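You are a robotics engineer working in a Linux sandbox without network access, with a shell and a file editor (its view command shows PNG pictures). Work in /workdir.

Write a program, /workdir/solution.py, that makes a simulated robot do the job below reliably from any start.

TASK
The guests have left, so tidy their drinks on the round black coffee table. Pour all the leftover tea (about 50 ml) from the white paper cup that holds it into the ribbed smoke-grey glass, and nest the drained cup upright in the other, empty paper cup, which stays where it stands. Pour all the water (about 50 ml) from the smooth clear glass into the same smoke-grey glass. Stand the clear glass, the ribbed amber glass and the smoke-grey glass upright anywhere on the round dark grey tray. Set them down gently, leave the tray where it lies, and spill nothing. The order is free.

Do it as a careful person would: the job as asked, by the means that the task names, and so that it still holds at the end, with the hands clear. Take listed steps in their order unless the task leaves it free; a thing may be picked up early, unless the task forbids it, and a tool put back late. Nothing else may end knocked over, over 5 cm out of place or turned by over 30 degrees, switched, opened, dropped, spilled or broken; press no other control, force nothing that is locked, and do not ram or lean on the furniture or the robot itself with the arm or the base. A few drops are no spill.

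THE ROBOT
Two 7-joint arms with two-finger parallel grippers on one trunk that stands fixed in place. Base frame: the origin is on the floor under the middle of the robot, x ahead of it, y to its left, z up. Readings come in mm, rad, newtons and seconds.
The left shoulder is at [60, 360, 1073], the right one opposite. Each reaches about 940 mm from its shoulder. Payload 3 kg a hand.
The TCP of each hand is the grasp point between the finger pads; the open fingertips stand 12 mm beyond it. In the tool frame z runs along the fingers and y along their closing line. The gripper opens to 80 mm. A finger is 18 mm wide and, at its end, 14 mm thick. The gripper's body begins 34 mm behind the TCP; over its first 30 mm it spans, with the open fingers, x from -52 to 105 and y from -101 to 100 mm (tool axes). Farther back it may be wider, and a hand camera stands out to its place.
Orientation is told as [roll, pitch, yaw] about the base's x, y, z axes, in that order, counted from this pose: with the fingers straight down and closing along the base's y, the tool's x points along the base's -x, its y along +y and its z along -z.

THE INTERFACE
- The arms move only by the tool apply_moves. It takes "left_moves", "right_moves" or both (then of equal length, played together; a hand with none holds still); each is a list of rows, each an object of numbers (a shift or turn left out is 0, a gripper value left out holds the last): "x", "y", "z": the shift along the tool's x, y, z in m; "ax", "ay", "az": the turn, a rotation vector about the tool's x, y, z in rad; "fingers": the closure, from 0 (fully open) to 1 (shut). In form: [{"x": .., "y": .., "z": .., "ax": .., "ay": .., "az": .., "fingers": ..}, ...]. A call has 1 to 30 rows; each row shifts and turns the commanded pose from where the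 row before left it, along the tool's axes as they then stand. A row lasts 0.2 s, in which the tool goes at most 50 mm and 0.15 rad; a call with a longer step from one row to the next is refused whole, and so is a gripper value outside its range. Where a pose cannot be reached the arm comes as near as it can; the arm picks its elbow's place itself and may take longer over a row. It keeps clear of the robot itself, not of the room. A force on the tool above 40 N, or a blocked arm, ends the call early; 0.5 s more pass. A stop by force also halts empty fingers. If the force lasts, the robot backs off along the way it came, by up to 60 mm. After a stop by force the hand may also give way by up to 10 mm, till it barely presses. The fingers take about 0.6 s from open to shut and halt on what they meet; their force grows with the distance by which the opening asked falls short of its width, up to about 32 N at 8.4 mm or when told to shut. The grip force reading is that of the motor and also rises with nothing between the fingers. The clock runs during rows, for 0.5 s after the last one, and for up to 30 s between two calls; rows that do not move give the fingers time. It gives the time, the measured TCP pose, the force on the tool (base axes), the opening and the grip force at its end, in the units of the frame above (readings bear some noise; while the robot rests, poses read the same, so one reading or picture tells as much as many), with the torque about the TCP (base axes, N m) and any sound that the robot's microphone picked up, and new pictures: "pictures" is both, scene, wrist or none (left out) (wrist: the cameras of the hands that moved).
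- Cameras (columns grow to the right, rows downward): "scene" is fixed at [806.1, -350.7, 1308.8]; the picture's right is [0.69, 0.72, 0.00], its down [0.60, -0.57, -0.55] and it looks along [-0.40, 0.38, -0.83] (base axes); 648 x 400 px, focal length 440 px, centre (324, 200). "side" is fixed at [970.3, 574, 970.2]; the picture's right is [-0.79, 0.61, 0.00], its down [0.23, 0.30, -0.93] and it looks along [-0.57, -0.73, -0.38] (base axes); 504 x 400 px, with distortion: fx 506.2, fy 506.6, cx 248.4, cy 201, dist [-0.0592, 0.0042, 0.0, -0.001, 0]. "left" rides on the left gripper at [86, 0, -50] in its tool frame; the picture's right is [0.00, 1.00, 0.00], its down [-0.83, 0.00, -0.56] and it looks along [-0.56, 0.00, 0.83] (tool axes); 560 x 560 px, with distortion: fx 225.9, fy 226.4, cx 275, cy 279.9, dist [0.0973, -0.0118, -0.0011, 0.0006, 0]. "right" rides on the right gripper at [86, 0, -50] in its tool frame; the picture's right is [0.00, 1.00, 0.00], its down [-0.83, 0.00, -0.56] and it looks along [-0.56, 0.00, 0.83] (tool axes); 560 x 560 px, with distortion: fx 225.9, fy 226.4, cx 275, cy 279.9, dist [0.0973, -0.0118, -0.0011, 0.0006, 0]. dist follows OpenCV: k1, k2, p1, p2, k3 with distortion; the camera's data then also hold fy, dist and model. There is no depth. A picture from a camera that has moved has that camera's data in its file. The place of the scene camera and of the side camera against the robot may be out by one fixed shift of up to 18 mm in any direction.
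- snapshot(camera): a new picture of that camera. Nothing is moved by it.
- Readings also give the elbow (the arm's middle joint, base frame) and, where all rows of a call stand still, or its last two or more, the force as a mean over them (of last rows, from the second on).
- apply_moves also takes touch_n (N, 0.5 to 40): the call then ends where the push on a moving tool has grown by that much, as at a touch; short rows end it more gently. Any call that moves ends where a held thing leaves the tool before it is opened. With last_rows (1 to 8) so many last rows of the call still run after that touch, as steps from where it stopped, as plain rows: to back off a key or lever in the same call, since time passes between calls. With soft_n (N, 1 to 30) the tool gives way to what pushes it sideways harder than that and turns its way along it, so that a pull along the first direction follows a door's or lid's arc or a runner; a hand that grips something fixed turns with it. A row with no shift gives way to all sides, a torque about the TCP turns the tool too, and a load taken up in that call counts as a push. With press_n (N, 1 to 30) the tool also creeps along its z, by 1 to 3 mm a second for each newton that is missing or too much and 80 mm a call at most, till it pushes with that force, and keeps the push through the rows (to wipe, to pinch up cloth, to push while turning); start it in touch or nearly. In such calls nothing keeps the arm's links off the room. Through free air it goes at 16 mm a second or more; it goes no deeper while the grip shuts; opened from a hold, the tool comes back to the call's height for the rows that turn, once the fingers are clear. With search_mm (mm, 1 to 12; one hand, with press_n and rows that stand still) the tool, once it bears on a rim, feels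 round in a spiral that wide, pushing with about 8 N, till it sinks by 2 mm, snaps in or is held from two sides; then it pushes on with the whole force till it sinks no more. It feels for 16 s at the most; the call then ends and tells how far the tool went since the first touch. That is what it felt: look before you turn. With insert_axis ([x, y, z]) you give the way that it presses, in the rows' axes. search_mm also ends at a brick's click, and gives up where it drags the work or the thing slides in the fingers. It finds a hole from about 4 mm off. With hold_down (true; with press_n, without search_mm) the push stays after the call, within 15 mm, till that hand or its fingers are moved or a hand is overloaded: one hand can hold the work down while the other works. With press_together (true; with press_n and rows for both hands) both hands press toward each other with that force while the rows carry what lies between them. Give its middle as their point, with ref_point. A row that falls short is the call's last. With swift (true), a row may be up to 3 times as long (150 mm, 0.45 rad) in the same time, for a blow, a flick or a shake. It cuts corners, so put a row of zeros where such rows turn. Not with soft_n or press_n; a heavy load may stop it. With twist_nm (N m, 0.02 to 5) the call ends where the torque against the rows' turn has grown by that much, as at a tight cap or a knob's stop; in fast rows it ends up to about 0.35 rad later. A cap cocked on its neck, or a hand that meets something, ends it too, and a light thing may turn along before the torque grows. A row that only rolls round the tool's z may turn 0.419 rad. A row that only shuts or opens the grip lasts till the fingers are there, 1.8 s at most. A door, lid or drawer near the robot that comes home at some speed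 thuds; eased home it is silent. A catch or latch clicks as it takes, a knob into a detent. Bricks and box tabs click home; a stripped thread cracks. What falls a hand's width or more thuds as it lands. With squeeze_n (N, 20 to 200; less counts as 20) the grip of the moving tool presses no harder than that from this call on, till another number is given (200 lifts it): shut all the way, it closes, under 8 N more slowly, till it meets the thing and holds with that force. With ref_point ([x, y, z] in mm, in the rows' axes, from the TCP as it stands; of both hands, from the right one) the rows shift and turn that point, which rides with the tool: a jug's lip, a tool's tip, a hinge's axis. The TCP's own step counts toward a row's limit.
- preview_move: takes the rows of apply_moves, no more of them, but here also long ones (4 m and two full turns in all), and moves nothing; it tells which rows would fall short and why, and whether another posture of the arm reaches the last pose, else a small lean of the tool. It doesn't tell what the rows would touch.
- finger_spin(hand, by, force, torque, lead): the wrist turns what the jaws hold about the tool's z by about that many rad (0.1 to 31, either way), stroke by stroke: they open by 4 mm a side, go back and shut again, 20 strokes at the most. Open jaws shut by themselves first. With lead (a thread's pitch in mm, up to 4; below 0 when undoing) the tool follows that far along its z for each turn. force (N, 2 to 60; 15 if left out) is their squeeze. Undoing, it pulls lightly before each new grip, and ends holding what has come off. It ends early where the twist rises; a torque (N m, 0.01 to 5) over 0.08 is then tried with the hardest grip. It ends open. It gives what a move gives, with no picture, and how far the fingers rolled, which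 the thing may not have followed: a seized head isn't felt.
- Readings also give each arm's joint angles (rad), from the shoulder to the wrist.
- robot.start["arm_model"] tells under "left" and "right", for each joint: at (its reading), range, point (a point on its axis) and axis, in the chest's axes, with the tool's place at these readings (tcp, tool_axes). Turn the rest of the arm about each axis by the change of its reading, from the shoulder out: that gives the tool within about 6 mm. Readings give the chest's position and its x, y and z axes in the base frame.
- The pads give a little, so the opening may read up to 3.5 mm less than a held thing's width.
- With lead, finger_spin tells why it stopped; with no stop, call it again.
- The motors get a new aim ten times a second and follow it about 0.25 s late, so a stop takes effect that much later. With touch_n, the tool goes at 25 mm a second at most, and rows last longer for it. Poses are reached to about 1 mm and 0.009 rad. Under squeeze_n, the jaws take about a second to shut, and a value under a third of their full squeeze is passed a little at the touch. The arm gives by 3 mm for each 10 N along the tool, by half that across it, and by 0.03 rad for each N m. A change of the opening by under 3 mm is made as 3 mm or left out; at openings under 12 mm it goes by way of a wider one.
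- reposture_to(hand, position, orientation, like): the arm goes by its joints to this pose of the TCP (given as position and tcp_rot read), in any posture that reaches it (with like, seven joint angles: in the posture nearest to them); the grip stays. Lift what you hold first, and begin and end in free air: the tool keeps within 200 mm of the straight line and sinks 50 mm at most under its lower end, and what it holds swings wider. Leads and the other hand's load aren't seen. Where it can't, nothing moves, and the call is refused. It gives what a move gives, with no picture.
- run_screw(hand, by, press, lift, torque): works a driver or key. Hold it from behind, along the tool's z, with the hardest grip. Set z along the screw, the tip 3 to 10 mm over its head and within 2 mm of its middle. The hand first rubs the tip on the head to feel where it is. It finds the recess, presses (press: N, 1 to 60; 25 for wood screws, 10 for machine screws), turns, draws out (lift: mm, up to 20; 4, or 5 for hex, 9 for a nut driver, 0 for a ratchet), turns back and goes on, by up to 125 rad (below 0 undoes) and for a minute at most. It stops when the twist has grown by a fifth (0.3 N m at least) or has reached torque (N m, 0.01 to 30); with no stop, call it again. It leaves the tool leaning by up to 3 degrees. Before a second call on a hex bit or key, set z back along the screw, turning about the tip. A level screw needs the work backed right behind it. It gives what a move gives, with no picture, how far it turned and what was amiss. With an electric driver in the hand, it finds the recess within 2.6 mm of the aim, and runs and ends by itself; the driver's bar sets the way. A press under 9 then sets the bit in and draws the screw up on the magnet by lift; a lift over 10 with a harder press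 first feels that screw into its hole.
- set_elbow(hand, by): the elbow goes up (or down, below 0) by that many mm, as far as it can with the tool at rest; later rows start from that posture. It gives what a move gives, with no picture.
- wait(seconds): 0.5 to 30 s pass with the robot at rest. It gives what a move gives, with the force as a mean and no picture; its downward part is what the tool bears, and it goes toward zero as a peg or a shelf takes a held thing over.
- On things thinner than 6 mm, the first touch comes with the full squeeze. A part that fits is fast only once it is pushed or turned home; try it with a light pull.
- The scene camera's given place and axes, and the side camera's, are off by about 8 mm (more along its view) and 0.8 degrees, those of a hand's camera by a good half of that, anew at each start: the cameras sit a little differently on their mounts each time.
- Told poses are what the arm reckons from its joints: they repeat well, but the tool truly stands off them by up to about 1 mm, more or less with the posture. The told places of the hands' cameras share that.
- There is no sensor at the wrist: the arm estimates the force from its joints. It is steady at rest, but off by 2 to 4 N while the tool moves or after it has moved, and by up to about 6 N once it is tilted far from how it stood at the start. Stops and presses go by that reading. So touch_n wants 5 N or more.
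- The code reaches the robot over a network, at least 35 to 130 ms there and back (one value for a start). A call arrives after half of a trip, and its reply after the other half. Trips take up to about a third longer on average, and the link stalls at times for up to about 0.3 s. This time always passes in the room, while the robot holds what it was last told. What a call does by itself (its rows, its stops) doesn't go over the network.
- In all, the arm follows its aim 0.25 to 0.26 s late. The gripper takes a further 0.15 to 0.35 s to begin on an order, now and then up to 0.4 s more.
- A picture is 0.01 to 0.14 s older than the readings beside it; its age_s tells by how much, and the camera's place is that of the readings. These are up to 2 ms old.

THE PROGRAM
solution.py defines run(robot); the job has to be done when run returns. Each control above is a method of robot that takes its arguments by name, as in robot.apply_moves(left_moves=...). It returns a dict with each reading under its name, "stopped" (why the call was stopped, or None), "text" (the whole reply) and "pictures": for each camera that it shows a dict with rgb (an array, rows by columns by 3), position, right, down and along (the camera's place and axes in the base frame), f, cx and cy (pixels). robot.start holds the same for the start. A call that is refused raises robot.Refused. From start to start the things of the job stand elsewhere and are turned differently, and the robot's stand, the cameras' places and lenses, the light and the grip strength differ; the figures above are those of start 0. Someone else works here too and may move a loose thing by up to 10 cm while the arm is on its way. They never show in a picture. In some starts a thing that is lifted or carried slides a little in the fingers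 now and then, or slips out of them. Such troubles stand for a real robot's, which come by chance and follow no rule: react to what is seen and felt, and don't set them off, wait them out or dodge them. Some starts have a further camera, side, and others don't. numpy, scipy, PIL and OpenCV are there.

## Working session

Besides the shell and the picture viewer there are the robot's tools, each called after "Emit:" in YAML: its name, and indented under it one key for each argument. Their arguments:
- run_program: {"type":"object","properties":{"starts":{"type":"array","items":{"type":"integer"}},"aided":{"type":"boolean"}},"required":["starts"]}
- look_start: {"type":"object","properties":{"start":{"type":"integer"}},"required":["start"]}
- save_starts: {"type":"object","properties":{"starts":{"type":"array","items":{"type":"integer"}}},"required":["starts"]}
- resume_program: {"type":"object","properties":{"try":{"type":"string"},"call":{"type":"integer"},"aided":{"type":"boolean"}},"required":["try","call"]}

Start 0 reads:
time: 0.0
left_position: [578.5, 341.7, 816.6]
left_tcp_rot: [0.0, 0.0, 0.002]
left_contact_force: [0.0, 0.0, 0.0]
left_ft_torque: [0.0, 0.0, 0.0]
left_gripper_width: 80.0
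left_grasp_force: 0.2
left_joint angles: [0.044, 0.377, -0.007, 2.327, 0.005, 0.438, 0.031]
left_elbow: [253.0, 352.0, 1335.9]
right_position: [529.4, -157.2, 876.2]
right_tcp_rot: [0.0, 0.0, 0.0]
right_contact_force: [0.0, 0.0, 0.0]
right_ft_torque: [0.0, 0.0, 0.0]
right_gripper_width: 80.0
right_grasp_force: 0.0
right_joint angles: [0.548, 0.218, -0.134, 2.361, 0.054, 0.564, 0.37]
right_elbow: [192.9, -292.1, 1364.0]
chest position: [-0.0, 0.1, 1073.0]
chest axes: [[1.0, 0.0, 0.0], [0.0, 1.0, 0.0], [0.0, 0.0, 1.0]]
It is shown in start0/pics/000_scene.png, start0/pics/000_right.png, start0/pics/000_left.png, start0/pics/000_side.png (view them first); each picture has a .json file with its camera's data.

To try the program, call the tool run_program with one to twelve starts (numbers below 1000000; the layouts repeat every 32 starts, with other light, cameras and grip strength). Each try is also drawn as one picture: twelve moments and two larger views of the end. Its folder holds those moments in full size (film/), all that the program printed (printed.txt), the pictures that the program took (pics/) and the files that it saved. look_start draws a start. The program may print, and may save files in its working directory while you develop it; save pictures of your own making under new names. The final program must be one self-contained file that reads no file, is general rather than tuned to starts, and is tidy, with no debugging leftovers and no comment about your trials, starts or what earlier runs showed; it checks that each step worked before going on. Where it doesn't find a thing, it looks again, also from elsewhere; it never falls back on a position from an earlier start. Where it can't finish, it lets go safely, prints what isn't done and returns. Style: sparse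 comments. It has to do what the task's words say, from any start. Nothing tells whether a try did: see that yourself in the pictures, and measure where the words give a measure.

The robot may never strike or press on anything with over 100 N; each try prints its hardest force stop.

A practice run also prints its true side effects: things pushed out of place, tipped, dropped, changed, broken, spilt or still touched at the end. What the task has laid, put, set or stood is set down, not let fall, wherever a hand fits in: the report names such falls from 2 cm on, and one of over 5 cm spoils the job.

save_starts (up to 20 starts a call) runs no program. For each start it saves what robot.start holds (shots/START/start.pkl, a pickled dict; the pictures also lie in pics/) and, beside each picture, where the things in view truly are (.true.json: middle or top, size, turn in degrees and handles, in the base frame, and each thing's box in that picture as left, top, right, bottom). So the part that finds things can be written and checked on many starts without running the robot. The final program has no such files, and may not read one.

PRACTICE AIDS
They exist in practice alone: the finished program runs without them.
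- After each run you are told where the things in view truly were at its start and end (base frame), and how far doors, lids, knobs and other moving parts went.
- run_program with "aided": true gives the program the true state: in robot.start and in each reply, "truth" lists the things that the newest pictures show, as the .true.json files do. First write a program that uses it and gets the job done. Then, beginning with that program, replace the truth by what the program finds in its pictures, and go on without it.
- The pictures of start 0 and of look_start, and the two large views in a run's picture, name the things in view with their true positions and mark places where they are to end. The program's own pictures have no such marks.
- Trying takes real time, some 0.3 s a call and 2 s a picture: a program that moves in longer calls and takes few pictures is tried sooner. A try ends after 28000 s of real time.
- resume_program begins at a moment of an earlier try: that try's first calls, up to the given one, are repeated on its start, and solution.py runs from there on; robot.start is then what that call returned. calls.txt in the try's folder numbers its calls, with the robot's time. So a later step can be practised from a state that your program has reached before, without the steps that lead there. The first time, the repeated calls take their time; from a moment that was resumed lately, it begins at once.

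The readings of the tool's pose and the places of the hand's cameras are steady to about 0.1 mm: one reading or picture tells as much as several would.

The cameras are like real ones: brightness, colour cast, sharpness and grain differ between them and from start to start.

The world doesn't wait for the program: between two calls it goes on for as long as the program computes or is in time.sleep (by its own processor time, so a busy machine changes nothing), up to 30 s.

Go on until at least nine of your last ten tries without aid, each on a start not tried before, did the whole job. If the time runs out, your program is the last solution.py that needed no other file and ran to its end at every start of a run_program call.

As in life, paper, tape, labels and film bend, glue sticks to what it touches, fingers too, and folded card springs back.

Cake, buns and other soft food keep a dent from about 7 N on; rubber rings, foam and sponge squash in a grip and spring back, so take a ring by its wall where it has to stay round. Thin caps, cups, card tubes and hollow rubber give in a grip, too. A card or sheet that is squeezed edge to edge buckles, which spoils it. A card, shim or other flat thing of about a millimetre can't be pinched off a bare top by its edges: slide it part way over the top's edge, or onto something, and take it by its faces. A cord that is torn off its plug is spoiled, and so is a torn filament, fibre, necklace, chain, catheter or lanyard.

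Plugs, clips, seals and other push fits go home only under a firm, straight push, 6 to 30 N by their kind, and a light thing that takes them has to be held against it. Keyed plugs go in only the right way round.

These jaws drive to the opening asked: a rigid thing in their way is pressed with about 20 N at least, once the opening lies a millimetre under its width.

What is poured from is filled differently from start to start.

```bash
cd /workdir; ls -laR . | head -50; cat start0/pics/*.json; nproc; free -g; python3 -c "import sys, numpy, scipy, cv2; print(sys.version, numpy.__version__, scipy.__version__, cv2.__version__)"
```

```text
.:
total 16
drwxr-xr-x  4 agent agent 4096 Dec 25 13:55 .
drwxr-xr-x 22 root  root  4096 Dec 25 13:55 ..
drwxr-xr-x  2 agent agent 4096 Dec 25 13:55 pics
drwxr-xr-x  3 agent agent 4096 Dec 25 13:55 start0

./pics:
total 8
drwxr-xr-x 2 agent agent 4096 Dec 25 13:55 .
drwxr-xr-x 4 agent agent 4096 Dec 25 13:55 ..

./start0:
total 12
drwxr-xr-x 3 agent agent 4096 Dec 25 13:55 .
drwxr-xr-x 4 agent agent 4096 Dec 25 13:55 ..
drwxr-xr-x 2 agent agent 4096 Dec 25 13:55 pics

./start0/pics:
total 1524
drwxr-xr-x 2 agent agent   4096 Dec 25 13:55 .
drwxr-xr-x 3 agent agent   4096 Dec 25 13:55 ..
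-rw-r--r-- 1 agent agent    267 Jan  1  1970 000_left.json
-rw-r--r-- 1 agent agent 455923 Jan  1  1970 000_left.png
-rw-r--r-- 1 agent agent    272 Jan  1  1970 000_right.json
-rw-r--r-- 1 agent agent 380070 Jan  1  1970 000_right.png
-rw-r--r-- 1 agent agent    195 Jan  1  1970 000_scene.json
-rw-r--r-- 1 agent agent 419932 Jan  1  1970 000_scene.png
-rw-r--r-- 1 agent agent    268 Jan  1  1970 000_side.json
-rw-r--r-- 1 agent agent 273224 Jan  1  1970 000_side.png
{"position": [492.0, 340.9, 866.9], "right": [-0.0013, 1.0, -0.0008], "down": [0.827, 0.0015, 0.5624], "along": [0.5624, 0.0, -0.827], "f": 225.9, "cx": 275.0, "cy": 279.9, "fy": 226.4, "dist": [0.0973, -0.0118, -0.0011, 0.0006, 0], "model": "radial", "age_s": 0.034}{"position": [444.3, -156.8, 926.3], "right": [-0.0008, 1.0, -0.0009], "down": [0.827, 0.0011, 0.5623], "along": [0.5623, -0.0003, -0.827], "f": 225.9, "cx": 275.0, "cy": 279.9, "fy": 226.4, "dist": [0.0973, -0.0118, -0.0011, 0.0006, 0], "model": "radial", "age_s": 0.044}{"position": [806.1, -350.7, 1308.8], "right": [0.6902, 0.7236, 0.0], "down": [0.6028, -0.575, -0.5532], "along": [-0.4003, 0.3818, -0.8331], "f": 440.1, "cx": 324.0, "cy": 200.0, "age_s": 0.032}{"position": [970.3, 574.0, 970.2], "right": [-0.7909, 0.612, 0.0], "down": [0.2303, 0.2976, -0.9265], "along": [-0.567, -0.7327, -0.3763], "f": 506.2, "cx": 248.4, "cy": 201.0, "fy": 506.6, "dist": [-0.0592, 0.0042, 0.0, -0.001, 0], "model": "radial", "age_s": 0.035}2
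               total        used        free      shared  buff/cache   available
Mem:               3           0           3           0           0           3
Swap:              0           0           0
3.13.15 (main, Aug  5 2026, 12:25:43) [GCC 15.3.0] 2.3.5 1.16.1 4.12.0
```

View /workdir/start0/pics/000_scene.png

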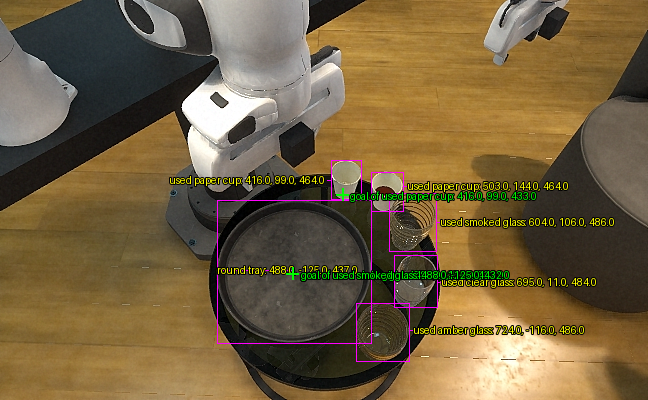

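View /workdir/start0/pics/000_right.png

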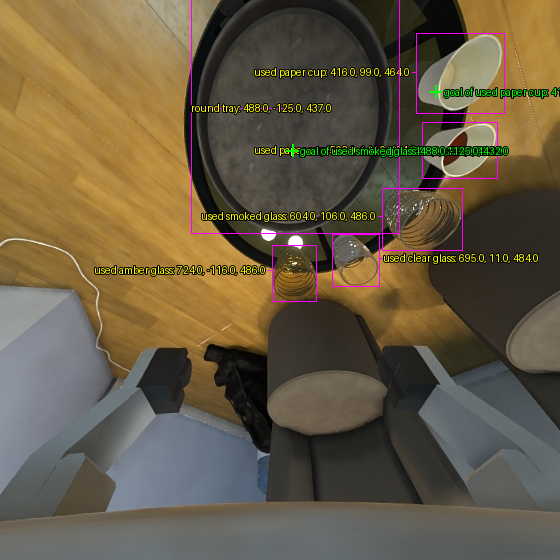

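View /workdir/start0/pics/000_left.png

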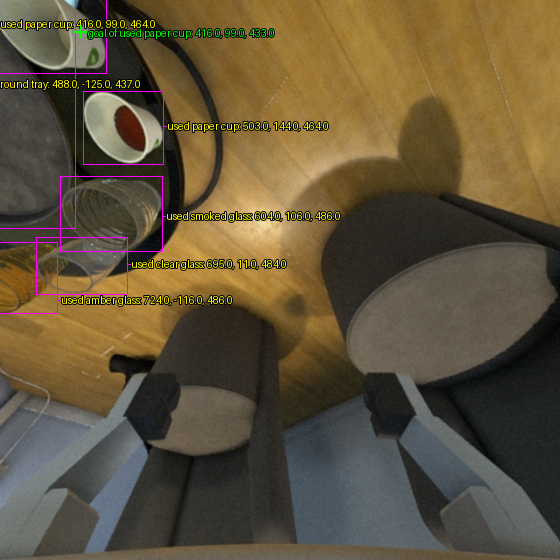

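View /workdir/start0/pics/000_side.png

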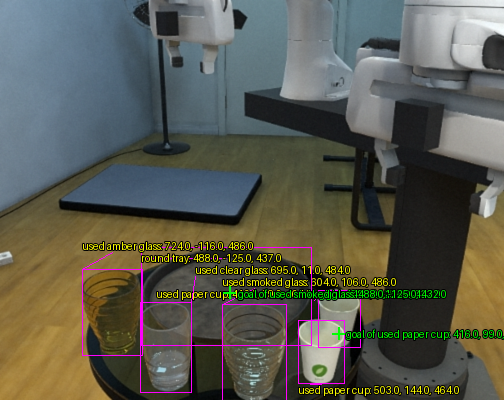

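Emit:
save_starts:
  starts: [0,1,2,3,4,5,6,7,8,9,10,11,12,13,14,15,16,17,18,19]

```text
shots/0: start.pkl, pics/000_scene.true.json, pics/000_right.true.json, pics/000_left.true.json, pics/000_side.true.json
shots/1: start.pkl, pics/000_scene.true.json, pics/000_right.true.json, pics/000_left.true.json, pics/000_side.true.json
shots/2: start.pkl, pics/000_scene.true.json, pics/000_right.true.json, pics/000_left.true.json, pics/000_side.true.json
shots/3: start.pkl, pics/000_scene.true.json, pics/000_right.true.json, pics/000_left.true.json, pics/000_side.true.json
shots/4: start.pkl, pics/000_scene.true.json, pics/000_right.true.json, pics/000_left.true.json, pics/000_side.true.json
shots/5: start.pkl, pics/000_scene.true.json, pics/000_right.true.json, pics/000_left.true.json, pics/000_side.true.json
shots/6: start.pkl, pics/000_scene.true.json, pics/000_right.true.json, pics/000_left.true.json, pics/000_side.true.json
shots/7: start.pkl, pics/000_scene.true.json, pics/000_right.true.json, pics/000_left.true.json, pics/000_side.true.json
shots/8: start.pkl, pics/000_scene.true.json, pics/000_right.true.json, pics/000_left.true.json, pics/000_side.true.json
shots/9: start.pkl, pics/000_scene.true.json, pics/000_right.true.json, pics/000_left.true.json, pics/000_side.true.json
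shots/10: start.pkl, pics/000_scene.true.json, pics/000_right.true.json, pics/000_left.true.json, pics/000_side.true.json
shots/11: start.pkl, pics/000_scene.true.json, pics/000_right.true.json, pics/000_left.true.json, pics/000_side.true.json
shots/12: start.pkl, pics/000_scene.true.json, pics/000_right.true.json, pics/000_left.true.json, pics/000_side.true.json
shots/13: start.pkl, pics/000_scene.true.json, pics/000_right.true.json, pics/000_left.true.json, pics/000_side.true.json
shots/14: start.pkl, pics/000_scene.true.json, pics/000_right.true.json, pics/000_left.true.json, pics/000_side.true.json
shots/15: start.pkl, pics/000_scene.true.json, pics/000_right.true.json, pics/000_left.true.json, pics/000_side.true.json
shots/16: start.pkl, pics/000_scene.true.json, pics/000_right.true.json, pics/000_left.true.json, pics/000_side.true.json
shots/17: start.pkl, pics/000_scene.true.json, pics/000_right.true.json, pics/000_left.true.json, pics/000_side.true.json
shots/18: start.pkl, pics/000_scene.true.json, pics/000_right.true.json, pics/000_left.true.json, pics/000_side.true.json
shots/19: start.pkl, pics/000_scene.true.json, pics/000_right.true.json, pics/000_left.true.json, pics/000_side.true.json
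```

```bash
cd /workdir; ls shots/0 shots/0/pics; cat shots/0/pics/000_scene.true.json; echo; python3 -c "
import pickle, numpy as np
s=pickle.load(open('shots/0/start.pkl','rb'))
for k,v in s.items():
    if k=='pictures':
        for c,p in v.items(): print(c,{a:(b.shape if a=='rgb' else b) for a,b in p.items()})
    else: print(k,v)
"; pip list 2>/dev/null
```

```text
shots/0:
pics
start.pkl

shots/0/pics:
000_left.json
000_left.png
000_left.true.json
000_right.json
000_right.png
000_right.true.json
000_scene.json
000_scene.png
000_scene.true.json
000_side.json
000_side.png
000_side.true.json
{"time_s": 0.0, "things": [{"name": "used paper cup", "centre": [503.0, 144.0, 464.0], "size": [66.0, 65.0, 78.0], "yaw": 135.0, "tilt": 0, "foot_top_z": [425.0, 503.0], "box": [371, 172, 403, 211]}, {"name": "used smoked glass", "centre": [604.0, 106.0, 486.0], "size": [92.0, 90.0, 122.0], "yaw": -127.0, "tilt": 0, "foot_top_z": [425.0, 547.0], "box": [389, 193, 436, 251]}, {"name": "used paper cup", "centre": [416.0, 99.0, 464.0], "size": [66.0, 65.0, 78.0], "yaw": 135.0, "tilt": 0, "foot_top_z": [425.0, 503.0], "box": [331, 160, 361, 199]}, {"name": "used clear glass", "centre": [695.0, 11.0, 484.0], "size": [74.0, 72.0, 118.0], "yaw": 135.0, "tilt": 0, "foot_top_z": [425.0, 543.0], "box": [394, 255, 437, 307]}, {"name": "round tray", "centre": [488.0, -125.0, 437.0], "size": [330.0, 330.0, 24.0], "yaw": 135.0, "tilt": 0, "foot_top_z": [425.0, 449.0], "box": [217, 200, 371, 343]}, {"name": "used amber glass", "centre": [724.0, -116.0, 486.0], "size": [92.0, 90.0, 122.0], "yaw": 135.0, "tilt": 0, "foot_top_z": [425.0, 547.0], "box": [356, 303, 409, 361]}]}
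stopped None
text time: 0.0
left_position: [578.5, 341.7, 816.6]
left_tcp_rot: [0.0, 0.0, 0.002]
left_contact_force: [0.0, 0.0, 0.0]
left_ft_torque: [0.0, 0.0, 0.0]
left_gripper_width: 80.0
left_grasp_force: 0.2
left_joint angles: [0.044, 0.377, -0.007, 2.327, 0.005, 0.438, 0.031]
left_elbow: [253.0, 352.0, 1335.9]
right_position: [529.4, -157.2, 876.2]
right_tcp_rot: [0.0, 0.0, 0.0]
right_contact_force: [0.0, 0.0, 0.0]
right_ft_torque: [0.0, 0.0, 0.0]
right_gripper_width: 80.0
right_grasp_force: 0.0
right_joint angles: [0.548, 0.218, -0.134, 2.361, 0.054, 0.564, 0.37]
right_elbow: [192.9, -292.1, 1364.0]
chest position: [-0.0, 0.1, 1073.0]
chest axes: [[1.0, 0.0, 0.0], [0.0, 1.0, 0.0], [0.0, 0.0, 1.0]]
time 0.0
left_position [578.5, 341.7, 816.6]
left_tcp_rot [0.0, 0.0, 0.002]
left_contact_force [0.0, 0.0, 0.0]
left_ft_torque [0.0, 0.0, 0.0]
left_gripper_width 80.0
left_grasp_force 0.2
left_joint angles [0.044, 0.377, -0.007, 2.327, 0.005, 0.438, 0.031]
left_elbow [253.0, 352.0, 1335.9]
right_position [529.4, -157.2, 876.2]
right_tcp_rot [0.0, 0.0, 0.0]
right_contact_force [0.0, 0.0, 0.0]
right_ft_torque [0.0, 0.0, 0.0]
right_gripper_width 80.0
right_grasp_force 0.0
right_joint angles [0.548, 0.218, -0.134, 2.361, 0.054, 0.564, 0.37]
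right_elbow [192.9, -292.1, 1364.0]
chest position [-0.0, 0.1, 1073.0]
chest axes [[1.0, 0.0, 0.0], [0.0, 1.0, 0.0], [0.0, 0.0, 1.0]]
scene {'position': array([ 806.1, -350.7, 1308.8]), 'right': array([0.6902, 0.7236, 0.    ]), 'down': array([ 0.6028, -0.575 , -0.5532]), 'along': array([-0.4003,  0.3818, -0.8331]), 'f': 440.1, 'cx': 324.0, 'cy': 200.0, 'age_s': 0.032, 'rgb': (400, 648, 3)}
right {'position': array([ 444.3, -156.8,  926.3]), 'right': array([-8.e-04,  1.e+00, -9.e-04]), 'down': array([0.827 , 0.0011, 0.5623]), 'along': array([ 5.623e-01, -3.000e-04, -8.270e-01]), 'f': 225.9, 'cx': 275.0, 'cy': 279.9, 'fy': 226.4, 'dist': array([ 0.0973, -0.0118, -0.0011,  0.0006,  0.    ]), 'model': 'radial', 'age_s': 0.044, 'rgb': (560, 560, 3)}
left {'position': array([492. , 340.9, 866.9]), 'right': array([-1.3e-03,  1.0e+00, -8.0e-04]), 'down': array([0.827 , 0.0015, 0.5624]), 'along': array([ 0.5624,  0.    , -0.827 ]), 'f': 225.9, 'cx': 275.0, 'cy': 279.9, 'fy': 226.4, 'dist': array([ 0.0973, -0.0118, -0.0011,  0.0006,  0.    ]), 'model': 'radial', 'age_s': 0.034, 'rgb': (560, 560, 3)}
side {'position': array([970.3, 574. , 970.2]), 'right': array([-0.7909,  0.612 ,  0.    ]), 'down': array([ 0.2303,  0.2976, -0.9265]), 'along': array([-0.567 , -0.7327, -0.3763]), 'f': 506.2, 'cx': 248.4, 'cy': 201.0, 'fy': 506.6, 'dist': array([-0.0592,  0.0042,  0.    , -0.001 ,  0.    ]), 'model': 'radial', 'age_s': 0.035, 'rgb': (400, 504, 3)}
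arm_model {'left': {'at': [0.04294, 0.37769, -0.00716, 2.32583, 0.00593, 0.4379, 0.03211], 'range': [[-2.86234, 2.86234], [-1.72788, 1.72788], [-2.86234, 2.86234], [0.10472, 3.03687], [-2.86234, 2.86234], [-0.57596, 3.12414], [-3.64774, 2.07694]], 'point': [[60.0, 360.0, 0.0], [60.0, 360.0, 0.0], [176.4, 355.0, 293.7], [253.0, 352.3, 263.3], [490.6, 344.5, -49.4], [490.6, 344.5, -49.4], [578.5, 341.7, -156.4]], 'axis': [[0.0, 0.0, -1.0], [0.0429, 0.9991, 0.0], [-0.3684, 0.0158, -0.9295], [0.0364, 0.9993, 0.0026], [-0.4241, 0.0131, 0.9055], [0.031, 0.9995, 0.0001], [-0.0003, -0.0001, 1.0]], 'slides': [False, False, False, False, False, False, False], 'tcp': [578.6, 341.7, -256.4], 'tool_axes': [[-1.0, -0.0012, -0.0003], [-0.0012, 1.0, 0.0001], [0.0003, 0.0001, -1.0]]}, 'right': {'at': [0.54734, 0.21886, -0.13526, 2.36178, 0.05428, 0.56322, 0.36914], 'range': [[-2.86234, 2.86234], [-1.72788, 1.72788], [-2.86234, 2.86234], [0.10472, 3.03687], [-2.86234, 2.86234], [-0.57596, 3.12414], [-3.64774, 2.07694]], 'point': [[60.0, -360.0, 0.0], [60.0, -360.0, 0.0], [118.6, -324.3, 308.5], [192.5, -292.3, 290.7], [447.2, -188.9, 10.1], [447.2, -188.9, 10.1], [529.3, -157.2, -96.9]], 'axis': [[0.0, 0.0, 1.0], [-0.5204, 0.8539, 0.0], [0.1854, 0.113, 0.9761], [-0.4033, 0.9146, -0.0293], [0.4983, 0.1927, -0.8454], [-0.3611, 0.9325, -0.0003], [0.0004, -0.0002, -1.0]], 'slides': [False, False, False, False, False, False, False], 'tcp': [529.3, -157.2, -196.9], 'tool_axes': [[-1.0, -0.0003, -0.0004], [-0.0003, 1.0, -0.0002], [0.0004, -0.0002, -1.0]]}}
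```

Emit:
save_starts:
  starts: [20,21,22,23,24,25,26,27,28,29,30,31]

```text
shots/20: start.pkl, pics/000_scene.true.json, pics/000_right.true.json, pics/000_left.true.json, pics/000_side.true.json
shots/21: start.pkl, pics/000_scene.true.json, pics/000_right.true.json, pics/000_left.true.json, pics/000_side.true.json
shots/22: start.pkl, pics/000_scene.true.json, pics/000_right.true.json, pics/000_left.true.json, pics/000_side.true.json
shots/23: start.pkl, pics/000_scene.true.json, pics/000_right.true.json, pics/000_left.true.json, pics/000_side.true.json
shots/24: start.pkl, pics/000_scene.true.json, pics/000_right.true.json, pics/000_left.true.json, pics/000_side.true.json
shots/25: start.pkl, pics/000_scene.true.json, pics/000_right.true.json, pics/000_left.true.json, pics/000_side.true.json
shots/26: start.pkl, pics/000_scene.true.json, pics/000_right.true.json, pics/000_left.true.json, pics/000_side.true.json
shots/27: start.pkl, pics/000_scene.true.json, pics/000_right.true.json, pics/000_left.true.json, pics/000_side.true.json
shots/28: start.pkl, pics/000_scene.true.json, pics/000_right.true.json, pics/000_left.true.json, pics/000_side.true.json
shots/29: start.pkl, pics/000_scene.true.json, pics/000_right.true.json, pics/000_left.true.json, pics/000_side.true.json
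shots/30: start.pkl, pics/000_scene.true.json, pics/000_right.true.json, pics/000_left.true.json, pics/000_side.true.json
shots/31: start.pkl, pics/000_scene.true.json, pics/000_right.true.json, pics/000_left.true.json, pics/000_side.true.json
```

```bash
cd /workdir; cat > show_truth.py <<'E'
import pickle, json, glob, numpy as np, sys
for i in range(32):
    s=pickle.load(open(f'shots/{i}/start.pkl','rb'))
    th={}
    for f in glob.glob(f'shots/{i}/pics/*.true.json'):
        for t in json.load(open(f))['things']:
            th[(t['name'],tuple(t['centre']))]=t
    print(i, list(s['pictures']), s['left_position'], s['right_position'], s['chest position'], s['pictures']['scene']['position'], s['pictures']['scene']['rgb'].shape)
    for k,t in sorted(th.items()): print('    ',t['name'],t['centre'],t['size'],t['yaw'],t['foot_top_z'])
E
python3 show_truth.py
```

```text
0 ['scene', 'right', 'left', 'side'] [578.5, 341.7, 816.6] [529.4, -157.2, 876.2] [-0.0, 0.1, 1073.0] [ 806.1 -350.7 1308.8] (400, 648, 3)
     round tray [488.0, -125.0, 437.0] [330.0, 330.0, 24.0] 135.0 [425.0, 449.0]
     used amber glass [724.0, -116.0, 486.0] [92.0, 90.0, 122.0] 135.0 [425.0, 547.0]
     used clear glass [695.0, 11.0, 484.0] [74.0, 72.0, 118.0] 135.0 [425.0, 543.0]
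     used paper cup [416.0, 99.0, 464.0] [66.0, 65.0, 78.0] 135.0 [425.0, 503.0]
     used paper cup [503.0, 144.0, 464.0] [66.0, 65.0, 78.0] 135.0 [425.0, 503.0]
     used smoked glass [604.0, 106.0, 486.0] [92.0, 90.0, 122.0] -127.0 [425.0, 547.0]
1 ['scene', 'right', 'left', 'side'] [586.2, 290.5, 824.5] [468.6, -238.3, 810.5] [0.0, 0.0, 1073.0] [1000.5   42.8 1351.4] (400, 648, 3)
     round tray [675.0, 50.0, 437.0] [330.0, 330.0, 24.0] -90.0 [425.0, 449.0]
     used amber glass [503.0, 210.0, 486.0] [92.0, 90.0, 122.0] -90.0 [425.0, 547.0]
     used clear glass [432.0, 100.0, 484.0] [74.0, 72.0, 118.0] -90.0 [425.0, 543.0]
     used paper cup [475.0, -130.0, 464.0] [66.0, 65.0, 78.0] -90.0 [425.0, 503.0]
     used paper cup [567.0, -160.0, 464.0] [66.0, 65.0, 78.0] -90.0 [425.0, 503.0]
     used smoked glass [438.0, -10.0, 486.0] [92.0, 90.0, 122.0] -90.0 [425.0, 547.0]
2 ['scene', 'right', 'left', 'side'] [652.2, 237.1, 797.3] [486.5, -331.8, 795.2] [-0.1, 0.1, 1073.1] [ 973.4   25.3 1289.8] (400, 648, 3)
     round tray [550.0, -242.0, 437.0] [330.0, 330.0, 24.0] 180.0 [425.0, 449.0]
     used amber glass [710.0, -70.0, 486.0] [92.0, 90.0, 122.0] 180.0 [425.0, 547.0]
     used clear glass [600.0, 0.0, 484.0] [74.0, 72.0, 118.0] 180.0 [425.0, 543.0]
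     used paper cup [340.0, -135.0, 464.0] [66.0, 65.0, 78.0] 180.0 [425.0, 503.0]
     used paper cup [370.0, -42.0, 464.0] [66.0, 65.0, 78.0] 180.0 [425.0, 503.0]
     used smoked glass [490.0, -5.0, 486.0] [92.0, 90.0, 122.0] 180.0 [425.0, 547.0]
3 ['scene', 'right', 'left', 'side'] [614.6, 270.9, 786.0] [637.9, -268.3, 799.9] [0.1, -0.1, 1073.0] [ 996.7  121.3 1183.3] (400, 648, 3)
     round tray [524.0, -143.0, 437.0] [330.0, 330.0, 24.0] -180.0 [425.0, 449.0]
     used amber glass [684.0, 29.0, 486.0] [92.0, 90.0, 122.0] -180.0 [425.0, 547.0]
     used clear glass [574.0, 100.0, 484.0] [74.0, 72.0, 118.0] -180.0 [425.0, 543.0]
     used paper cup [314.0, -35.0, 464.0] [66.0, 65.0, 78.0] -180.0 [425.0, 503.0]
     used paper cup [344.0, 57.0, 464.0] [66.0, 65.0, 78.0] -180.0 [425.0, 503.0]
     used smoked glass [464.0, 94.0, 486.0] [92.0, 90.0, 122.0] -180.0 [425.0, 547.0]
4 ['scene', 'right', 'left', 'side'] [403.1, 537.1, 840.3] [563.7, 82.8, 833.5] [-0.1, -0.0, 1073.1] [ 450.5 -336.  1235.9] (400, 648, 3)
     round tray [550.0, 89.0, 437.0] [330.0, 330.0, 24.0] -180.0 [425.0, 449.0]
     used amber glass [710.0, 261.0, 486.0] [92.0, 90.0, 122.0] -180.0 [425.0, 547.0]
     used clear glass [600.0, 332.0, 484.0] [74.0, 72.0, 118.0] -180.0 [425.0, 543.0]
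     used paper cup [340.0, 197.0, 464.0] [66.0, 65.0, 78.0] -180.0 [425.0, 503.0]
     used paper cup [370.0, 289.0, 464.0] [66.0, 65.0, 78.0] -180.0 [425.0, 503.0]
     used smoked glass [490.0, 326.0, 486.0] [92.0, 90.0, 122.0] -180.0 [425.0, 547.0]
5 ['scene', 'right', 'left', 'side'] [544.6, 423.0, 855.8] [631.6, -152.6, 794.7] [0.0, 0.0, 1073.0] [ 941.4  453.8 1177.8] (400, 648, 3)
     round tray [537.0, -43.0, 437.0] [330.0, 330.0, 24.0] -180.0 [425.0, 449.0]
     used amber glass [697.0, 129.0, 486.0] [92.0, 90.0, 122.0] -180.0 [425.0, 547.0]
     used clear glass [599.0, 174.0, 484.0] [74.0, 72.0, 118.0] 92.0 [425.0, 543.0]
     used paper cup [327.0, 65.0, 464.0] [66.0, 65.0, 78.0] -180.0 [425.0, 503.0]
     used paper cup [357.0, 157.0, 464.0] [66.0, 65.0, 78.0] -180.0 [425.0, 503.0]
     used smoked glass [477.0, 194.0, 486.0] [92.0, 90.0, 122.0] -180.0 [425.0, 547.0]
6 ['scene', 'right', 'left', 'side'] [566.6, 395.3, 829.1] [531.8, -171.8, 861.1] [-0.1, -0.0, 1073.0] [1128.2  117.3 1101.2] (400, 648, 3)
     round tray [563.0, -93.0, 437.0] [330.0, 330.0, 24.0] -180.0 [425.0, 449.0]
     used amber glass [723.0, 79.0, 486.0] [92.0, 90.0, 122.0] -180.0 [425.0, 547.0]
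     used clear glass [613.0, 150.0, 484.0] [74.0, 72.0, 118.0] -180.0 [425.0, 543.0]
     used paper cup [353.0, 15.0, 464.0] [66.0, 65.0, 78.0] -180.0 [425.0, 503.0]
     used paper cup [383.0, 107.0, 464.0] [66.0, 65.0, 78.0] -180.0 [425.0, 503.0]
     used smoked glass [503.0, 144.0, 486.0] [92.0, 90.0, 122.0] -180.0 [425.0, 547.0]
7 ['scene', 'right', 'left', 'side'] [636.5, 188.4, 800.0] [591.3, -309.6, 843.9] [-0.2, -0.1, 1072.9] [ 361.5 -756.9 1108. ] (400, 648, 3)
     round tray [550.0, -210.0, 437.0] [330.0, 330.0, 24.0] 180.0 [425.0, 449.0]
     used amber glass [710.0, -38.0, 486.0] [92.0, 90.0, 122.0] 180.0 [425.0, 547.0]
     used clear glass [598.0, 9.0, 484.0] [74.0, 72.0, 118.0] 5.0 [425.0, 543.0]
     used paper cup [340.0, -103.0, 464.0] [66.0, 65.0, 78.0] 180.0 [425.0, 503.0]
     used paper cup [370.0, -10.0, 464.0] [66.0, 65.0, 78.0] 180.0 [425.0, 503.0]
     used smoked glass [490.0, 27.0, 486.0] [92.0, 90.0, 122.0] 180.0 [425.0, 547.0]
8 ['scene', 'right', 'left', 'side'] [536.9, 263.7, 875.1] [527.3, -243.6, 852.1] [-0.0, 0.1, 1072.9] [1057.7  205.1 1137. ] (400, 648, 3)
     round tray [463.0, -171.0, 437.0] [330.0, 330.0, 24.0] 135.0 [425.0, 449.0]
     used amber glass [698.0, -162.0, 486.0] [92.0, 90.0, 122.0] 135.0 [425.0, 547.0]
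     used clear glass [670.0, -34.0, 484.0] [74.0, 72.0, 118.0] 135.0 [425.0, 543.0]
     used paper cup [391.0, 54.0, 464.0] [66.0, 65.0, 78.0] 135.0 [425.0, 503.0]
     used paper cup [477.0, 99.0, 464.0] [66.0, 65.0, 78.0] 135.0 [425.0, 503.0]
     used smoked glass [589.0, 40.0, 486.0] [92.0, 90.0, 122.0] 135.0 [425.0, 547.0]
9 ['scene', 'right', 'left', 'side'] [506.9, 440.3, 888.6] [620.9, 20.0, 811.2] [-0.0, -0.0, 1073.1] [ 425.  -443.2 1188.2] (400, 648, 3)
     round tray [550.0, 32.0, 437.0] [330.0, 330.0, 24.0] 180.0 [425.0, 449.0]
     used amber glass [710.0, 204.0, 486.0] [92.0, 90.0, 122.0] 180.0 [425.0, 547.0]
     used clear glass [600.0, 274.0, 484.0] [74.0, 72.0, 118.0] 180.0 [425.0, 543.0]
     used paper cup [340.0, 139.0, 464.0] [66.0, 65.0, 78.0] 180.0 [425.0, 503.0]
     used paper cup [370.0, 232.0, 464.0] [66.0, 65.0, 78.0] 180.0 [425.0, 503.0]
     used smoked glass [487.0, 280.0, 486.0] [92.0, 90.0, 122.0] -77.0 [425.0, 547.0]
10 ['scene', 'right', 'left', 'side'] [645.1, 187.5, 821.2] [552.3, -382.6, 848.2] [-0.1, -0.1, 1073.1] [1118.8 -410.1 1136.2] (400, 648, 3)
     round tray [511.0, 93.0, 437.0] [330.0, 330.0, 24.0] 0.0 [425.0, 449.0]
     used amber glass [351.0, -79.0, 486.0] [92.0, 90.0, 122.0] 0.0 [425.0, 547.0]
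     used clear glass [461.0, -150.0, 484.0] [74.0, 72.0, 118.0] 0.0 [425.0, 543.0]
     used paper cup [691.0, -107.0, 464.0] [66.0, 65.0, 78.0] 0.0 [425.0, 503.0]
     used paper cup [721.0, -15.0, 464.0] [66.0, 65.0, 78.0] 0.0 [425.0, 503.0]
     used smoked glass [571.0, -144.0, 486.0] [92.0, 90.0, 122.0] 0.0 [425.0, 547.0]
11 ['scene', 'right', 'left', 'side'] [550.4, 384.9, 788.0] [651.3, -93.3, 844.4] [0.0, 0.3, 1073.0] [ 925.9  514.9 1165. ] (400, 648, 3)
     round tray [600.0, -62.0, 437.0] [330.0, 330.0, 24.0] 180.0 [425.0, 449.0]
     used amber glass [760.0, 110.0, 486.0] [92.0, 90.0, 122.0] 180.0 [425.0, 547.0]
     used clear glass [654.0, 164.0, 484.0] [74.0, 72.0, 118.0] 85.0 [425.0, 543.0]
     used paper cup [390.0, 45.0, 464.0] [66.0, 65.0, 78.0] 180.0 [425.0, 503.0]
     used paper cup [420.0, 138.0, 464.0] [66.0, 65.0, 78.0] 180.0 [425.0, 503.0]
     used smoked glass [540.0, 175.0, 486.0] [92.0, 90.0, 122.0] 180.0 [425.0, 547.0]
12 ['scene', 'right', 'left', 'side'] [518.4, 211.1, 818.8] [656.1, -170.7, 871.8] [-0.1, -0.1, 1072.9] [ 292.7 -671.4 1143.4] (400, 648, 3)
     round tray [562.0, -143.0, 437.0] [330.0, 330.0, 24.0] 180.0 [425.0, 449.0]
     used amber glass [722.0, 29.0, 486.0] [92.0, 90.0, 122.0] 180.0 [425.0, 547.0]
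     used clear glass [612.0, 99.0, 484.0] [74.0, 72.0, 118.0] 180.0 [425.0, 543.0]
     used paper cup [352.0, -36.0, 464.0] [66.0, 65.0, 78.0] 180.0 [425.0, 503.0]
     used paper cup [382.0, 57.0, 464.0] [66.0, 65.0, 78.0] 180.0 [425.0, 503.0]
     used smoked glass [502.0, 94.0, 486.0] [92.0, 90.0, 122.0] 180.0 [425.0, 547.0]
13 ['scene', 'right', 'left', 'side'] [501.4, 448.5, 889.3] [521.0, -78.7, 789.9] [0.1, -0.1, 1073.0] [1093.7  321.9 1141.9] (400, 648, 3)
     round tray [600.0, 16.0, 437.0] [330.0, 330.0, 24.0] -180.0 [425.0, 449.0]
     used amber glass [760.0, 188.0, 486.0] [92.0, 90.0, 122.0] -180.0 [425.0, 547.0]
     used clear glass [650.0, 259.0, 484.0] [74.0, 72.0, 118.0] -180.0 [425.0, 543.0]
     used paper cup [390.0, 124.0, 464.0] [66.0, 65.0, 78.0] -180.0 [425.0, 503.0]
     used paper cup [420.0, 216.0, 464.0] [66.0, 65.0, 78.0] -180.0 [425.0, 503.0]
     used smoked glass [540.0, 253.0, 486.0] [92.0, 90.0, 122.0] -180.0 [425.0, 547.0]
14 ['scene', 'right', 'left', 'side'] [586.3, 327.8, 823.3] [505.7, -156.3, 825.5] [-0.1, 0.2, 1072.9] [1097.6  244.9 1564.8] (400, 648, 3)
     round tray [551.0, -93.0, 437.0] [330.0, 330.0, 24.0] -180.0 [425.0, 449.0]
     used amber glass [711.0, 79.0, 486.0] [92.0, 90.0, 122.0] -180.0 [425.0, 547.0]
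     used clear glass [605.0, 132.0, 484.0] [74.0, 72.0, 118.0] 105.0 [425.0, 543.0]
     used paper cup [341.0, 15.0, 464.0] [66.0, 65.0, 78.0] -180.0 [425.0, 503.0]
     used paper cup [371.0, 107.0, 464.0] [66.0, 65.0, 78.0] -180.0 [425.0, 503.0]
     used smoked glass [491.0, 144.0, 486.0] [92.0, 90.0, 122.0] -180.0 [425.0, 547.0]
15 ['scene', 'right', 'left', 'side'] [585.0, 205.3, 818.9] [530.2, -249.4, 836.3] [0.1, 0.0, 1073.0] [1109.6  140.9 1133.3] (400, 648, 3)
     round tray [595.0, 50.0, 437.0] [330.0, 330.0, 24.0] -90.0 [425.0, 449.0]
     used amber glass [423.0, 210.0, 486.0] [92.0, 90.0, 122.0] -90.0 [425.0, 547.0]
     used clear glass [352.0, 100.0, 484.0] [74.0, 72.0, 118.0] -90.0 [425.0, 543.0]
     used paper cup [395.0, -130.0, 464.0] [66.0, 65.0, 78.0] -90.0 [425.0, 503.0]
     used paper cup [487.0, -160.0, 464.0] [66.0, 65.0, 78.0] -90.0 [425.0, 503.0]
     used smoked glass [358.0, -10.0, 486.0] [92.0, 90.0, 122.0] -90.0 [425.0, 547.0]
16 ['scene', 'right', 'left', 'side'] [532.9, 430.3, 889.5] [594.1, -60.9, 781.7] [0.0, -0.1, 1072.9] [ 896.   444.9 1244.2] (400, 648, 3)
     round tray [550.0, 12.0, 437.0] [330.0, 330.0, 24.0] 180.0 [425.0, 449.0]
     used amber glass [710.0, 184.0, 486.0] [92.0, 90.0, 122.0] 180.0 [425.0, 547.0]
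     used clear glass [600.0, 254.0, 484.0] [74.0, 72.0, 118.0] 180.0 [425.0, 543.0]
     used paper cup [340.0, 119.0, 464.0] [66.0, 65.0, 78.0] 180.0 [425.0, 503.0]
     used paper cup [370.0, 212.0, 464.0] [66.0, 65.0, 78.0] 180.0 [425.0, 503.0]
     used smoked glass [490.0, 249.0, 486.0] [92.0, 90.0, 122.0] 180.0 [425.0, 547.0]
17 ['scene', 'right', 'left', 'side'] [519.1, 426.4, 846.2] [558.1, 17.8, 838.2] [-0.0, 0.0, 1073.0] [ 272.1  766.6 1107.6] (400, 648, 3)
     round tray [600.0, 42.0, 437.0] [330.0, 330.0, 24.0] -180.0 [425.0, 449.0]
     used amber glass [760.0, 214.0, 486.0] [92.0, 90.0, 122.0] -180.0 [425.0, 547.0]
     used clear glass [650.0, 285.0, 484.0] [74.0, 72.0, 118.0] -180.0 [425.0, 543.0]
     used paper cup [390.0, 150.0, 464.0] [66.0, 65.0, 78.0] -180.0 [425.0, 503.0]
     used paper cup [420.0, 242.0, 464.0] [66.0, 65.0, 78.0] -180.0 [425.0, 503.0]
     used smoked glass [520.0, 274.0, 486.0] [92.0, 90.0, 122.0] -95.0 [425.0, 547.0]
18 ['scene', 'right', 'left', 'side'] [592.8, 275.4, 873.9] [572.8, -233.8, 846.5] [-0.2, -0.0, 1073.2] [1079.9  220.3 1092.8] (400, 648, 3)
     round tray [549.0, -143.0, 437.0] [330.0, 330.0, 24.0] 180.0 [425.0, 449.0]
     used amber glass [709.0, 29.0, 486.0] [92.0, 90.0, 122.0] 180.0 [425.0, 547.0]
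     used clear glass [596.0, 83.0, 484.0] [74.0, 72.0, 118.0] -97.0 [425.0, 543.0]
     used paper cup [339.0, -36.0, 464.0] [66.0, 65.0, 78.0] 180.0 [425.0, 503.0]
     used paper cup [369.0, 57.0, 464.0] [66.0, 65.0, 78.0] 180.0 [425.0, 503.0]
     used smoked glass [489.0, 94.0, 486.0] [92.0, 90.0, 122.0] 180.0 [425.0, 547.0]
19 ['scene', 'right', 'left', 'side'] [503.8, 443.9, 846.0] [634.2, -3.9, 839.2] [-0.1, -0.1, 1073.0] [ 829.6  484.9 1268.3] (400, 648, 3)
     round tray [550.0, -3.0, 437.0] [330.0, 330.0, 24.0] 180.0 [425.0, 449.0]
     used amber glass [710.0, 169.0, 486.0] [92.0, 90.0, 122.0] 180.0 [425.0, 547.0]
     used clear glass [600.0, 239.0, 484.0] [74.0, 72.0, 118.0] 180.0 [425.0, 543.0]
     used paper cup [340.0, 104.0, 464.0] [66.0, 65.0, 78.0] 180.0 [425.0, 503.0]
     used paper cup [370.0, 197.0, 464.0] [66.0, 65.0, 78.0] 180.0 [425.0, 503.0]
     used smoked glass [490.0, 234.0, 486.0] [92.0, 90.0, 122.0] 180.0 [425.0, 547.0]
20 ['scene', 'right', 'left', 'side'] [567.9, 357.6, 808.0] [577.7, -171.7, 878.7] [0.0, 0.0, 1072.9] [ 199.6  637.9 1079.2] (400, 648, 3)
     round tray [474.0, -110.0, 437.0] [330.0, 330.0, 24.0] 135.0 [425.0, 449.0]
     used amber glass [709.0, -101.0, 486.0] [92.0, 90.0, 122.0] 135.0 [425.0, 547.0]
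     used clear glass [681.0, 26.0, 484.0] [74.0, 72.0, 118.0] 135.0 [425.0, 543.0]
     used paper cup [401.0, 114.0, 464.0] [66.0, 65.0, 78.0] 135.0 [425.0, 503.0]
     used paper cup [488.0, 159.0, 464.0] [66.0, 65.0, 78.0] 135.0 [425.0, 503.0]
     used smoked glass [599.0, 100.0, 486.0] [92.0, 90.0, 122.0] 135.0 [425.0, 547.0]
21 ['scene', 'right', 'left', 'side'] [568.2, 287.1, 886.7] [582.5, -137.6, 794.0] [0.1, -0.0, 1073.0] [ 261.4  555.8 1234. ] (400, 648, 3)
     round tray [550.0, -111.0, 437.0] [330.0, 330.0, 24.0] 180.0 [425.0, 449.0]
     used amber glass [710.0, 61.0, 486.0] [92.0, 90.0, 122.0] 180.0 [425.0, 547.0]
     used clear glass [600.0, 131.0, 484.0] [74.0, 72.0, 118.0] 180.0 [425.0, 543.0]
     used paper cup [340.0, -4.0, 464.0] [66.0, 65.0, 78.0] 180.0 [425.0, 503.0]
     used paper cup [370.0, 89.0, 464.0] [66.0, 65.0, 78.0] 180.0 [425.0, 503.0]
     used smoked glass [490.0, 126.0, 486.0] [92.0, 90.0, 122.0] 180.0 [425.0, 547.0]
22 ['scene', 'right', 'left', 'side'] [564.7, 360.2, 787.9] [579.6, -145.3, 857.8] [-0.1, 0.0, 1073.0] [1001.9  270.1 1146.3] (400, 648, 3)
     round tray [521.0, -93.0, 437.0] [330.0, 330.0, 24.0] -180.0 [425.0, 449.0]
     used amber glass [681.0, 79.0, 486.0] [92.0, 90.0, 122.0] -180.0 [425.0, 547.0]
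     used clear glass [562.0, 126.0, 484.0] [74.0, 72.0, 118.0] 4.0 [425.0, 543.0]
     used paper cup [311.0, 15.0, 464.0] [66.0, 65.0, 78.0] -180.0 [425.0, 503.0]
     used paper cup [341.0, 107.0, 464.0] [66.0, 65.0, 78.0] -180.0 [425.0, 503.0]
     used smoked glass [461.0, 144.0, 486.0] [92.0, 90.0, 122.0] -180.0 [425.0, 547.0]
23 ['scene', 'right', 'left', 'side'] [609.3, 307.9, 857.8] [663.9, -167.1, 862.1] [-0.1, -0.1, 1072.9] [ 749.7 -599.8 1137.5] (400, 648, 3)
     round tray [550.0, -143.0, 437.0] [330.0, 330.0, 24.0] 180.0 [425.0, 449.0]
     used amber glass [710.0, 29.0, 486.0] [92.0, 90.0, 122.0] 180.0 [425.0, 547.0]
     used clear glass [600.0, 99.0, 484.0] [74.0, 72.0, 118.0] 180.0 [425.0, 543.0]
     used paper cup [340.0, -36.0, 464.0] [66.0, 65.0, 78.0] 180.0 [425.0, 503.0]
     used paper cup [370.0, 57.0, 464.0] [66.0, 65.0, 78.0] 180.0 [425.0, 503.0]
     used smoked glass [490.0, 94.0, 486.0] [92.0, 90.0, 122.0] 180.0 [425.0, 547.0]
24 ['scene', 'right', 'left', 'side'] [553.5, 414.7, 879.7] [529.1, -91.4, 863.2] [0.0, -0.1, 1073.0] [  79.   539.7 1268.8] (400, 648, 3)
     round tray [550.0, -47.0, 437.0] [330.0, 330.0, 24.0] -180.0 [425.0, 449.0]
     used amber glass [710.0, 125.0, 486.0] [92.0, 90.0, 122.0] -180.0 [425.0, 547.0]
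     used clear glass [609.0, 177.0, 484.0] [74.0, 72.0, 118.0] 6.0 [425.0, 543.0]
     used paper cup [340.0, 61.0, 464.0] [66.0, 65.0, 78.0] -180.0 [425.0, 503.0]
     used paper cup [370.0, 153.0, 464.0] [66.0, 65.0, 78.0] -180.0 [425.0, 503.0]
     used smoked glass [490.0, 190.0, 486.0] [92.0, 90.0, 122.0] -180.0 [425.0, 547.0]
25 ['scene', 'right', 'left', 'side'] [484.2, -28.5, 810.6] [432.5, -513.8, 871.1] [-0.0, -0.1, 1072.9] [ 113.9 -946.7 1183.8] (400, 648, 3)
     round tray [446.0, -578.0, 437.0] [330.0, 330.0, 24.0] 135.0 [425.0, 449.0]
     used amber glass [681.0, -569.0, 486.0] [92.0, 90.0, 122.0] 135.0 [425.0, 547.0]
     used clear glass [653.0, -442.0, 484.0] [74.0, 72.0, 118.0] 135.0 [425.0, 543.0]
     used paper cup [374.0, -353.0, 464.0] [66.0, 65.0, 78.0] 135.0 [425.0, 503.0]
     used paper cup [460.0, -309.0, 464.0] [66.0, 65.0, 78.0] 135.0 [425.0, 503.0]
     used smoked glass [571.0, -354.0, 486.0] [92.0, 90.0, 122.0] 76.0 [425.0, 547.0]
26 ['scene', 'right', 'left', 'side'] [642.3, 197.3, 788.9] [557.1, -259.1, 872.3] [0.1, 0.0, 1073.0] [ 208.2 -655.4 1107.6] (400, 648, 3)
     round tray [632.0, 50.0, 437.0] [330.0, 330.0, 24.0] -90.0 [425.0, 449.0]
     used amber glass [460.0, 210.0, 486.0] [92.0, 90.0, 122.0] -90.0 [425.0, 547.0]
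     used clear glass [390.0, 100.0, 484.0] [74.0, 72.0, 118.0] -90.0 [425.0, 543.0]
     used paper cup [432.0, -130.0, 464.0] [66.0, 65.0, 78.0] -90.0 [425.0, 503.0]
     used paper cup [524.0, -160.0, 464.0] [66.0, 65.0, 78.0] -90.0 [425.0, 503.0]
     used smoked glass [394.0, -10.0, 486.0] [92.0, 90.0, 122.0] -90.0 [425.0, 547.0]
27 ['scene', 'right', 'left', 'side'] [515.5, 275.2, 846.7] [587.9, -147.5, 838.8] [-0.2, 0.1, 1072.8] [ 377.   674.6 1045.3] (400, 648, 3)
     round tray [542.0, -143.0, 437.0] [330.0, 330.0, 24.0] -180.0 [425.0, 449.0]
     used amber glass [702.0, 29.0, 486.0] [92.0, 90.0, 122.0] -180.0 [425.0, 547.0]
     used clear glass [582.0, 97.0, 484.0] [74.0, 72.0, 118.0] 81.0 [425.0, 543.0]
     used paper cup [332.0, -35.0, 464.0] [66.0, 65.0, 78.0] -180.0 [425.0, 503.0]
     used paper cup [362.0, 57.0, 464.0] [66.0, 65.0, 78.0] -180.0 [425.0, 503.0]
     used smoked glass [482.0, 94.0, 486.0] [92.0, 90.0, 122.0] -180.0 [425.0, 547.0]
28 ['scene', 'right', 'left', 'side'] [530.6, 411.2, 829.7] [573.2, -74.8, 846.7] [-0.1, -0.1, 1073.1] [ 902.   -90.7 1254.9] (400, 648, 3)
     round tray [550.0, 7.0, 437.0] [330.0, 330.0, 24.0] 180.0 [425.0, 449.0]
     used amber glass [710.0, 179.0, 486.0] [92.0, 90.0, 122.0] 180.0 [425.0, 547.0]
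     used clear glass [600.0, 249.0, 484.0] [74.0, 72.0, 118.0] 180.0 [425.0, 543.0]
     used paper cup [340.0, 114.0, 464.0] [66.0, 65.0, 78.0] 180.0 [425.0, 503.0]
     used paper cup [370.0, 207.0, 464.0] [66.0, 65.0, 78.0] 180.0 [425.0, 503.0]
     used smoked glass [490.0, 244.0, 486.0] [92.0, 90.0, 122.0] 180.0 [425.0, 547.0]
29 ['scene', 'right', 'left', 'side'] [527.7, 216.6, 880.5] [635.2, -235.2, 806.7] [-0.0, 0.0, 1073.0] [1027.7  277.8 1045.5] (400, 648, 3)
     round tray [550.0, -190.0, 437.0] [330.0, 330.0, 24.0] -180.0 [425.0, 449.0]
     used amber glass [710.0, -18.0, 486.0] [92.0, 90.0, 122.0] -180.0 [425.0, 547.0]
     used clear glass [586.0, 33.0, 484.0] [74.0, 72.0, 118.0] 88.0 [425.0, 543.0]
     used paper cup [340.0, -82.0, 464.0] [66.0, 65.0, 78.0] -180.0 [425.0, 503.0]
     used paper cup [370.0, 10.0, 464.0] [66.0, 65.0, 78.0] -180.0 [425.0, 503.0]
     used smoked glass [490.0, 47.0, 486.0] [92.0, 90.0, 122.0] -180.0 [425.0, 547.0]
30 ['scene', 'right', 'left', 'side'] [620.4, 257.3, 810.3] [660.2, -154.5, 846.6] [-0.2, -0.0, 1073.0] [ 316.3  477.2 1264.4] (400, 648, 3)
     round tray [484.0, -121.0, 437.0] [330.0, 330.0, 24.0] 135.0 [425.0, 449.0]
     used amber glass [719.0, -112.0, 486.0] [92.0, 90.0, 122.0] 135.0 [425.0, 547.0]
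     used clear glass [691.0, 15.0, 484.0] [74.0, 72.0, 118.0] 135.0 [425.0, 543.0]
     used paper cup [412.0, 104.0, 464.0] [66.0, 65.0, 78.0] 135.0 [425.0, 503.0]
     used paper cup [498.0, 148.0, 464.0] [66.0, 65.0, 78.0] 135.0 [425.0, 503.0]
     used smoked glass [610.0, 89.0, 486.0] [92.0, 90.0, 122.0] 135.0 [425.0, 547.0]
31 ['scene', 'right', 'left', 'side'] [574.0, 232.2, 826.8] [556.1, -347.9, 871.1] [-0.1, -0.2, 1073.0] [ 235.6 -733.3 1096.2] (400, 648, 3)
     round tray [550.0, -225.0, 437.0] [330.0, 330.0, 24.0] 180.0 [425.0, 449.0]
     used amber glass [710.0, -53.0, 486.0] [92.0, 90.0, 122.0] 180.0 [425.0, 547.0]
     used clear glass [600.0, 17.0, 484.0] [74.0, 72.0, 118.0] 180.0 [425.0, 543.0]
     used paper cup [340.0, -118.0, 464.0] [66.0, 65.0, 78.0] 180.0 [425.0, 503.0]
     used paper cup [370.0, -25.0, 464.0] [66.0, 65.0, 78.0] 180.0 [425.0, 503.0]
     used smoked glass [490.0, 12.0, 486.0] [92.0, 90.0, 122.0] 180.0 [425.0, 547.0]
```

```bash
cd /workdir; mkdir -p dev; cat > dev/mont.py <<'E'
import pickle, numpy as np, cv2, sys
cam=sys.argv[1]; ids=list(map(int,sys.argv[3:])); cols=int(sys.argv[2])
ims=[]
for i in ids:
    s=pickle.load(open(f'shots/{i}/start.pkl','rb'))
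    im=s['pictures'][cam]['rgb'][:,:,::-1].copy()
    cv2.putText(im,str(i),(5,20),0,0.7,(0,255,0),2)
    ims.append(im)
H=max(i.shape[0] for i in ims);W=max(i.shape[1] for i in ims)
rows=(len(ims)+cols-1)//cols
o=np.zeros((H*rows,W*cols,3),np.uint8)
for k,im in enumerate(ims): o[k//cols*H:k//cols*H+im.shape[0],k%cols*W:k%cols*W+im.shape[1]]=im
cv2.imwrite('dev/m.png',o)
E
python3 dev/mont.py scene 3 0 1 2 4 7 10 15 25 24
```

```text
(no output)
```

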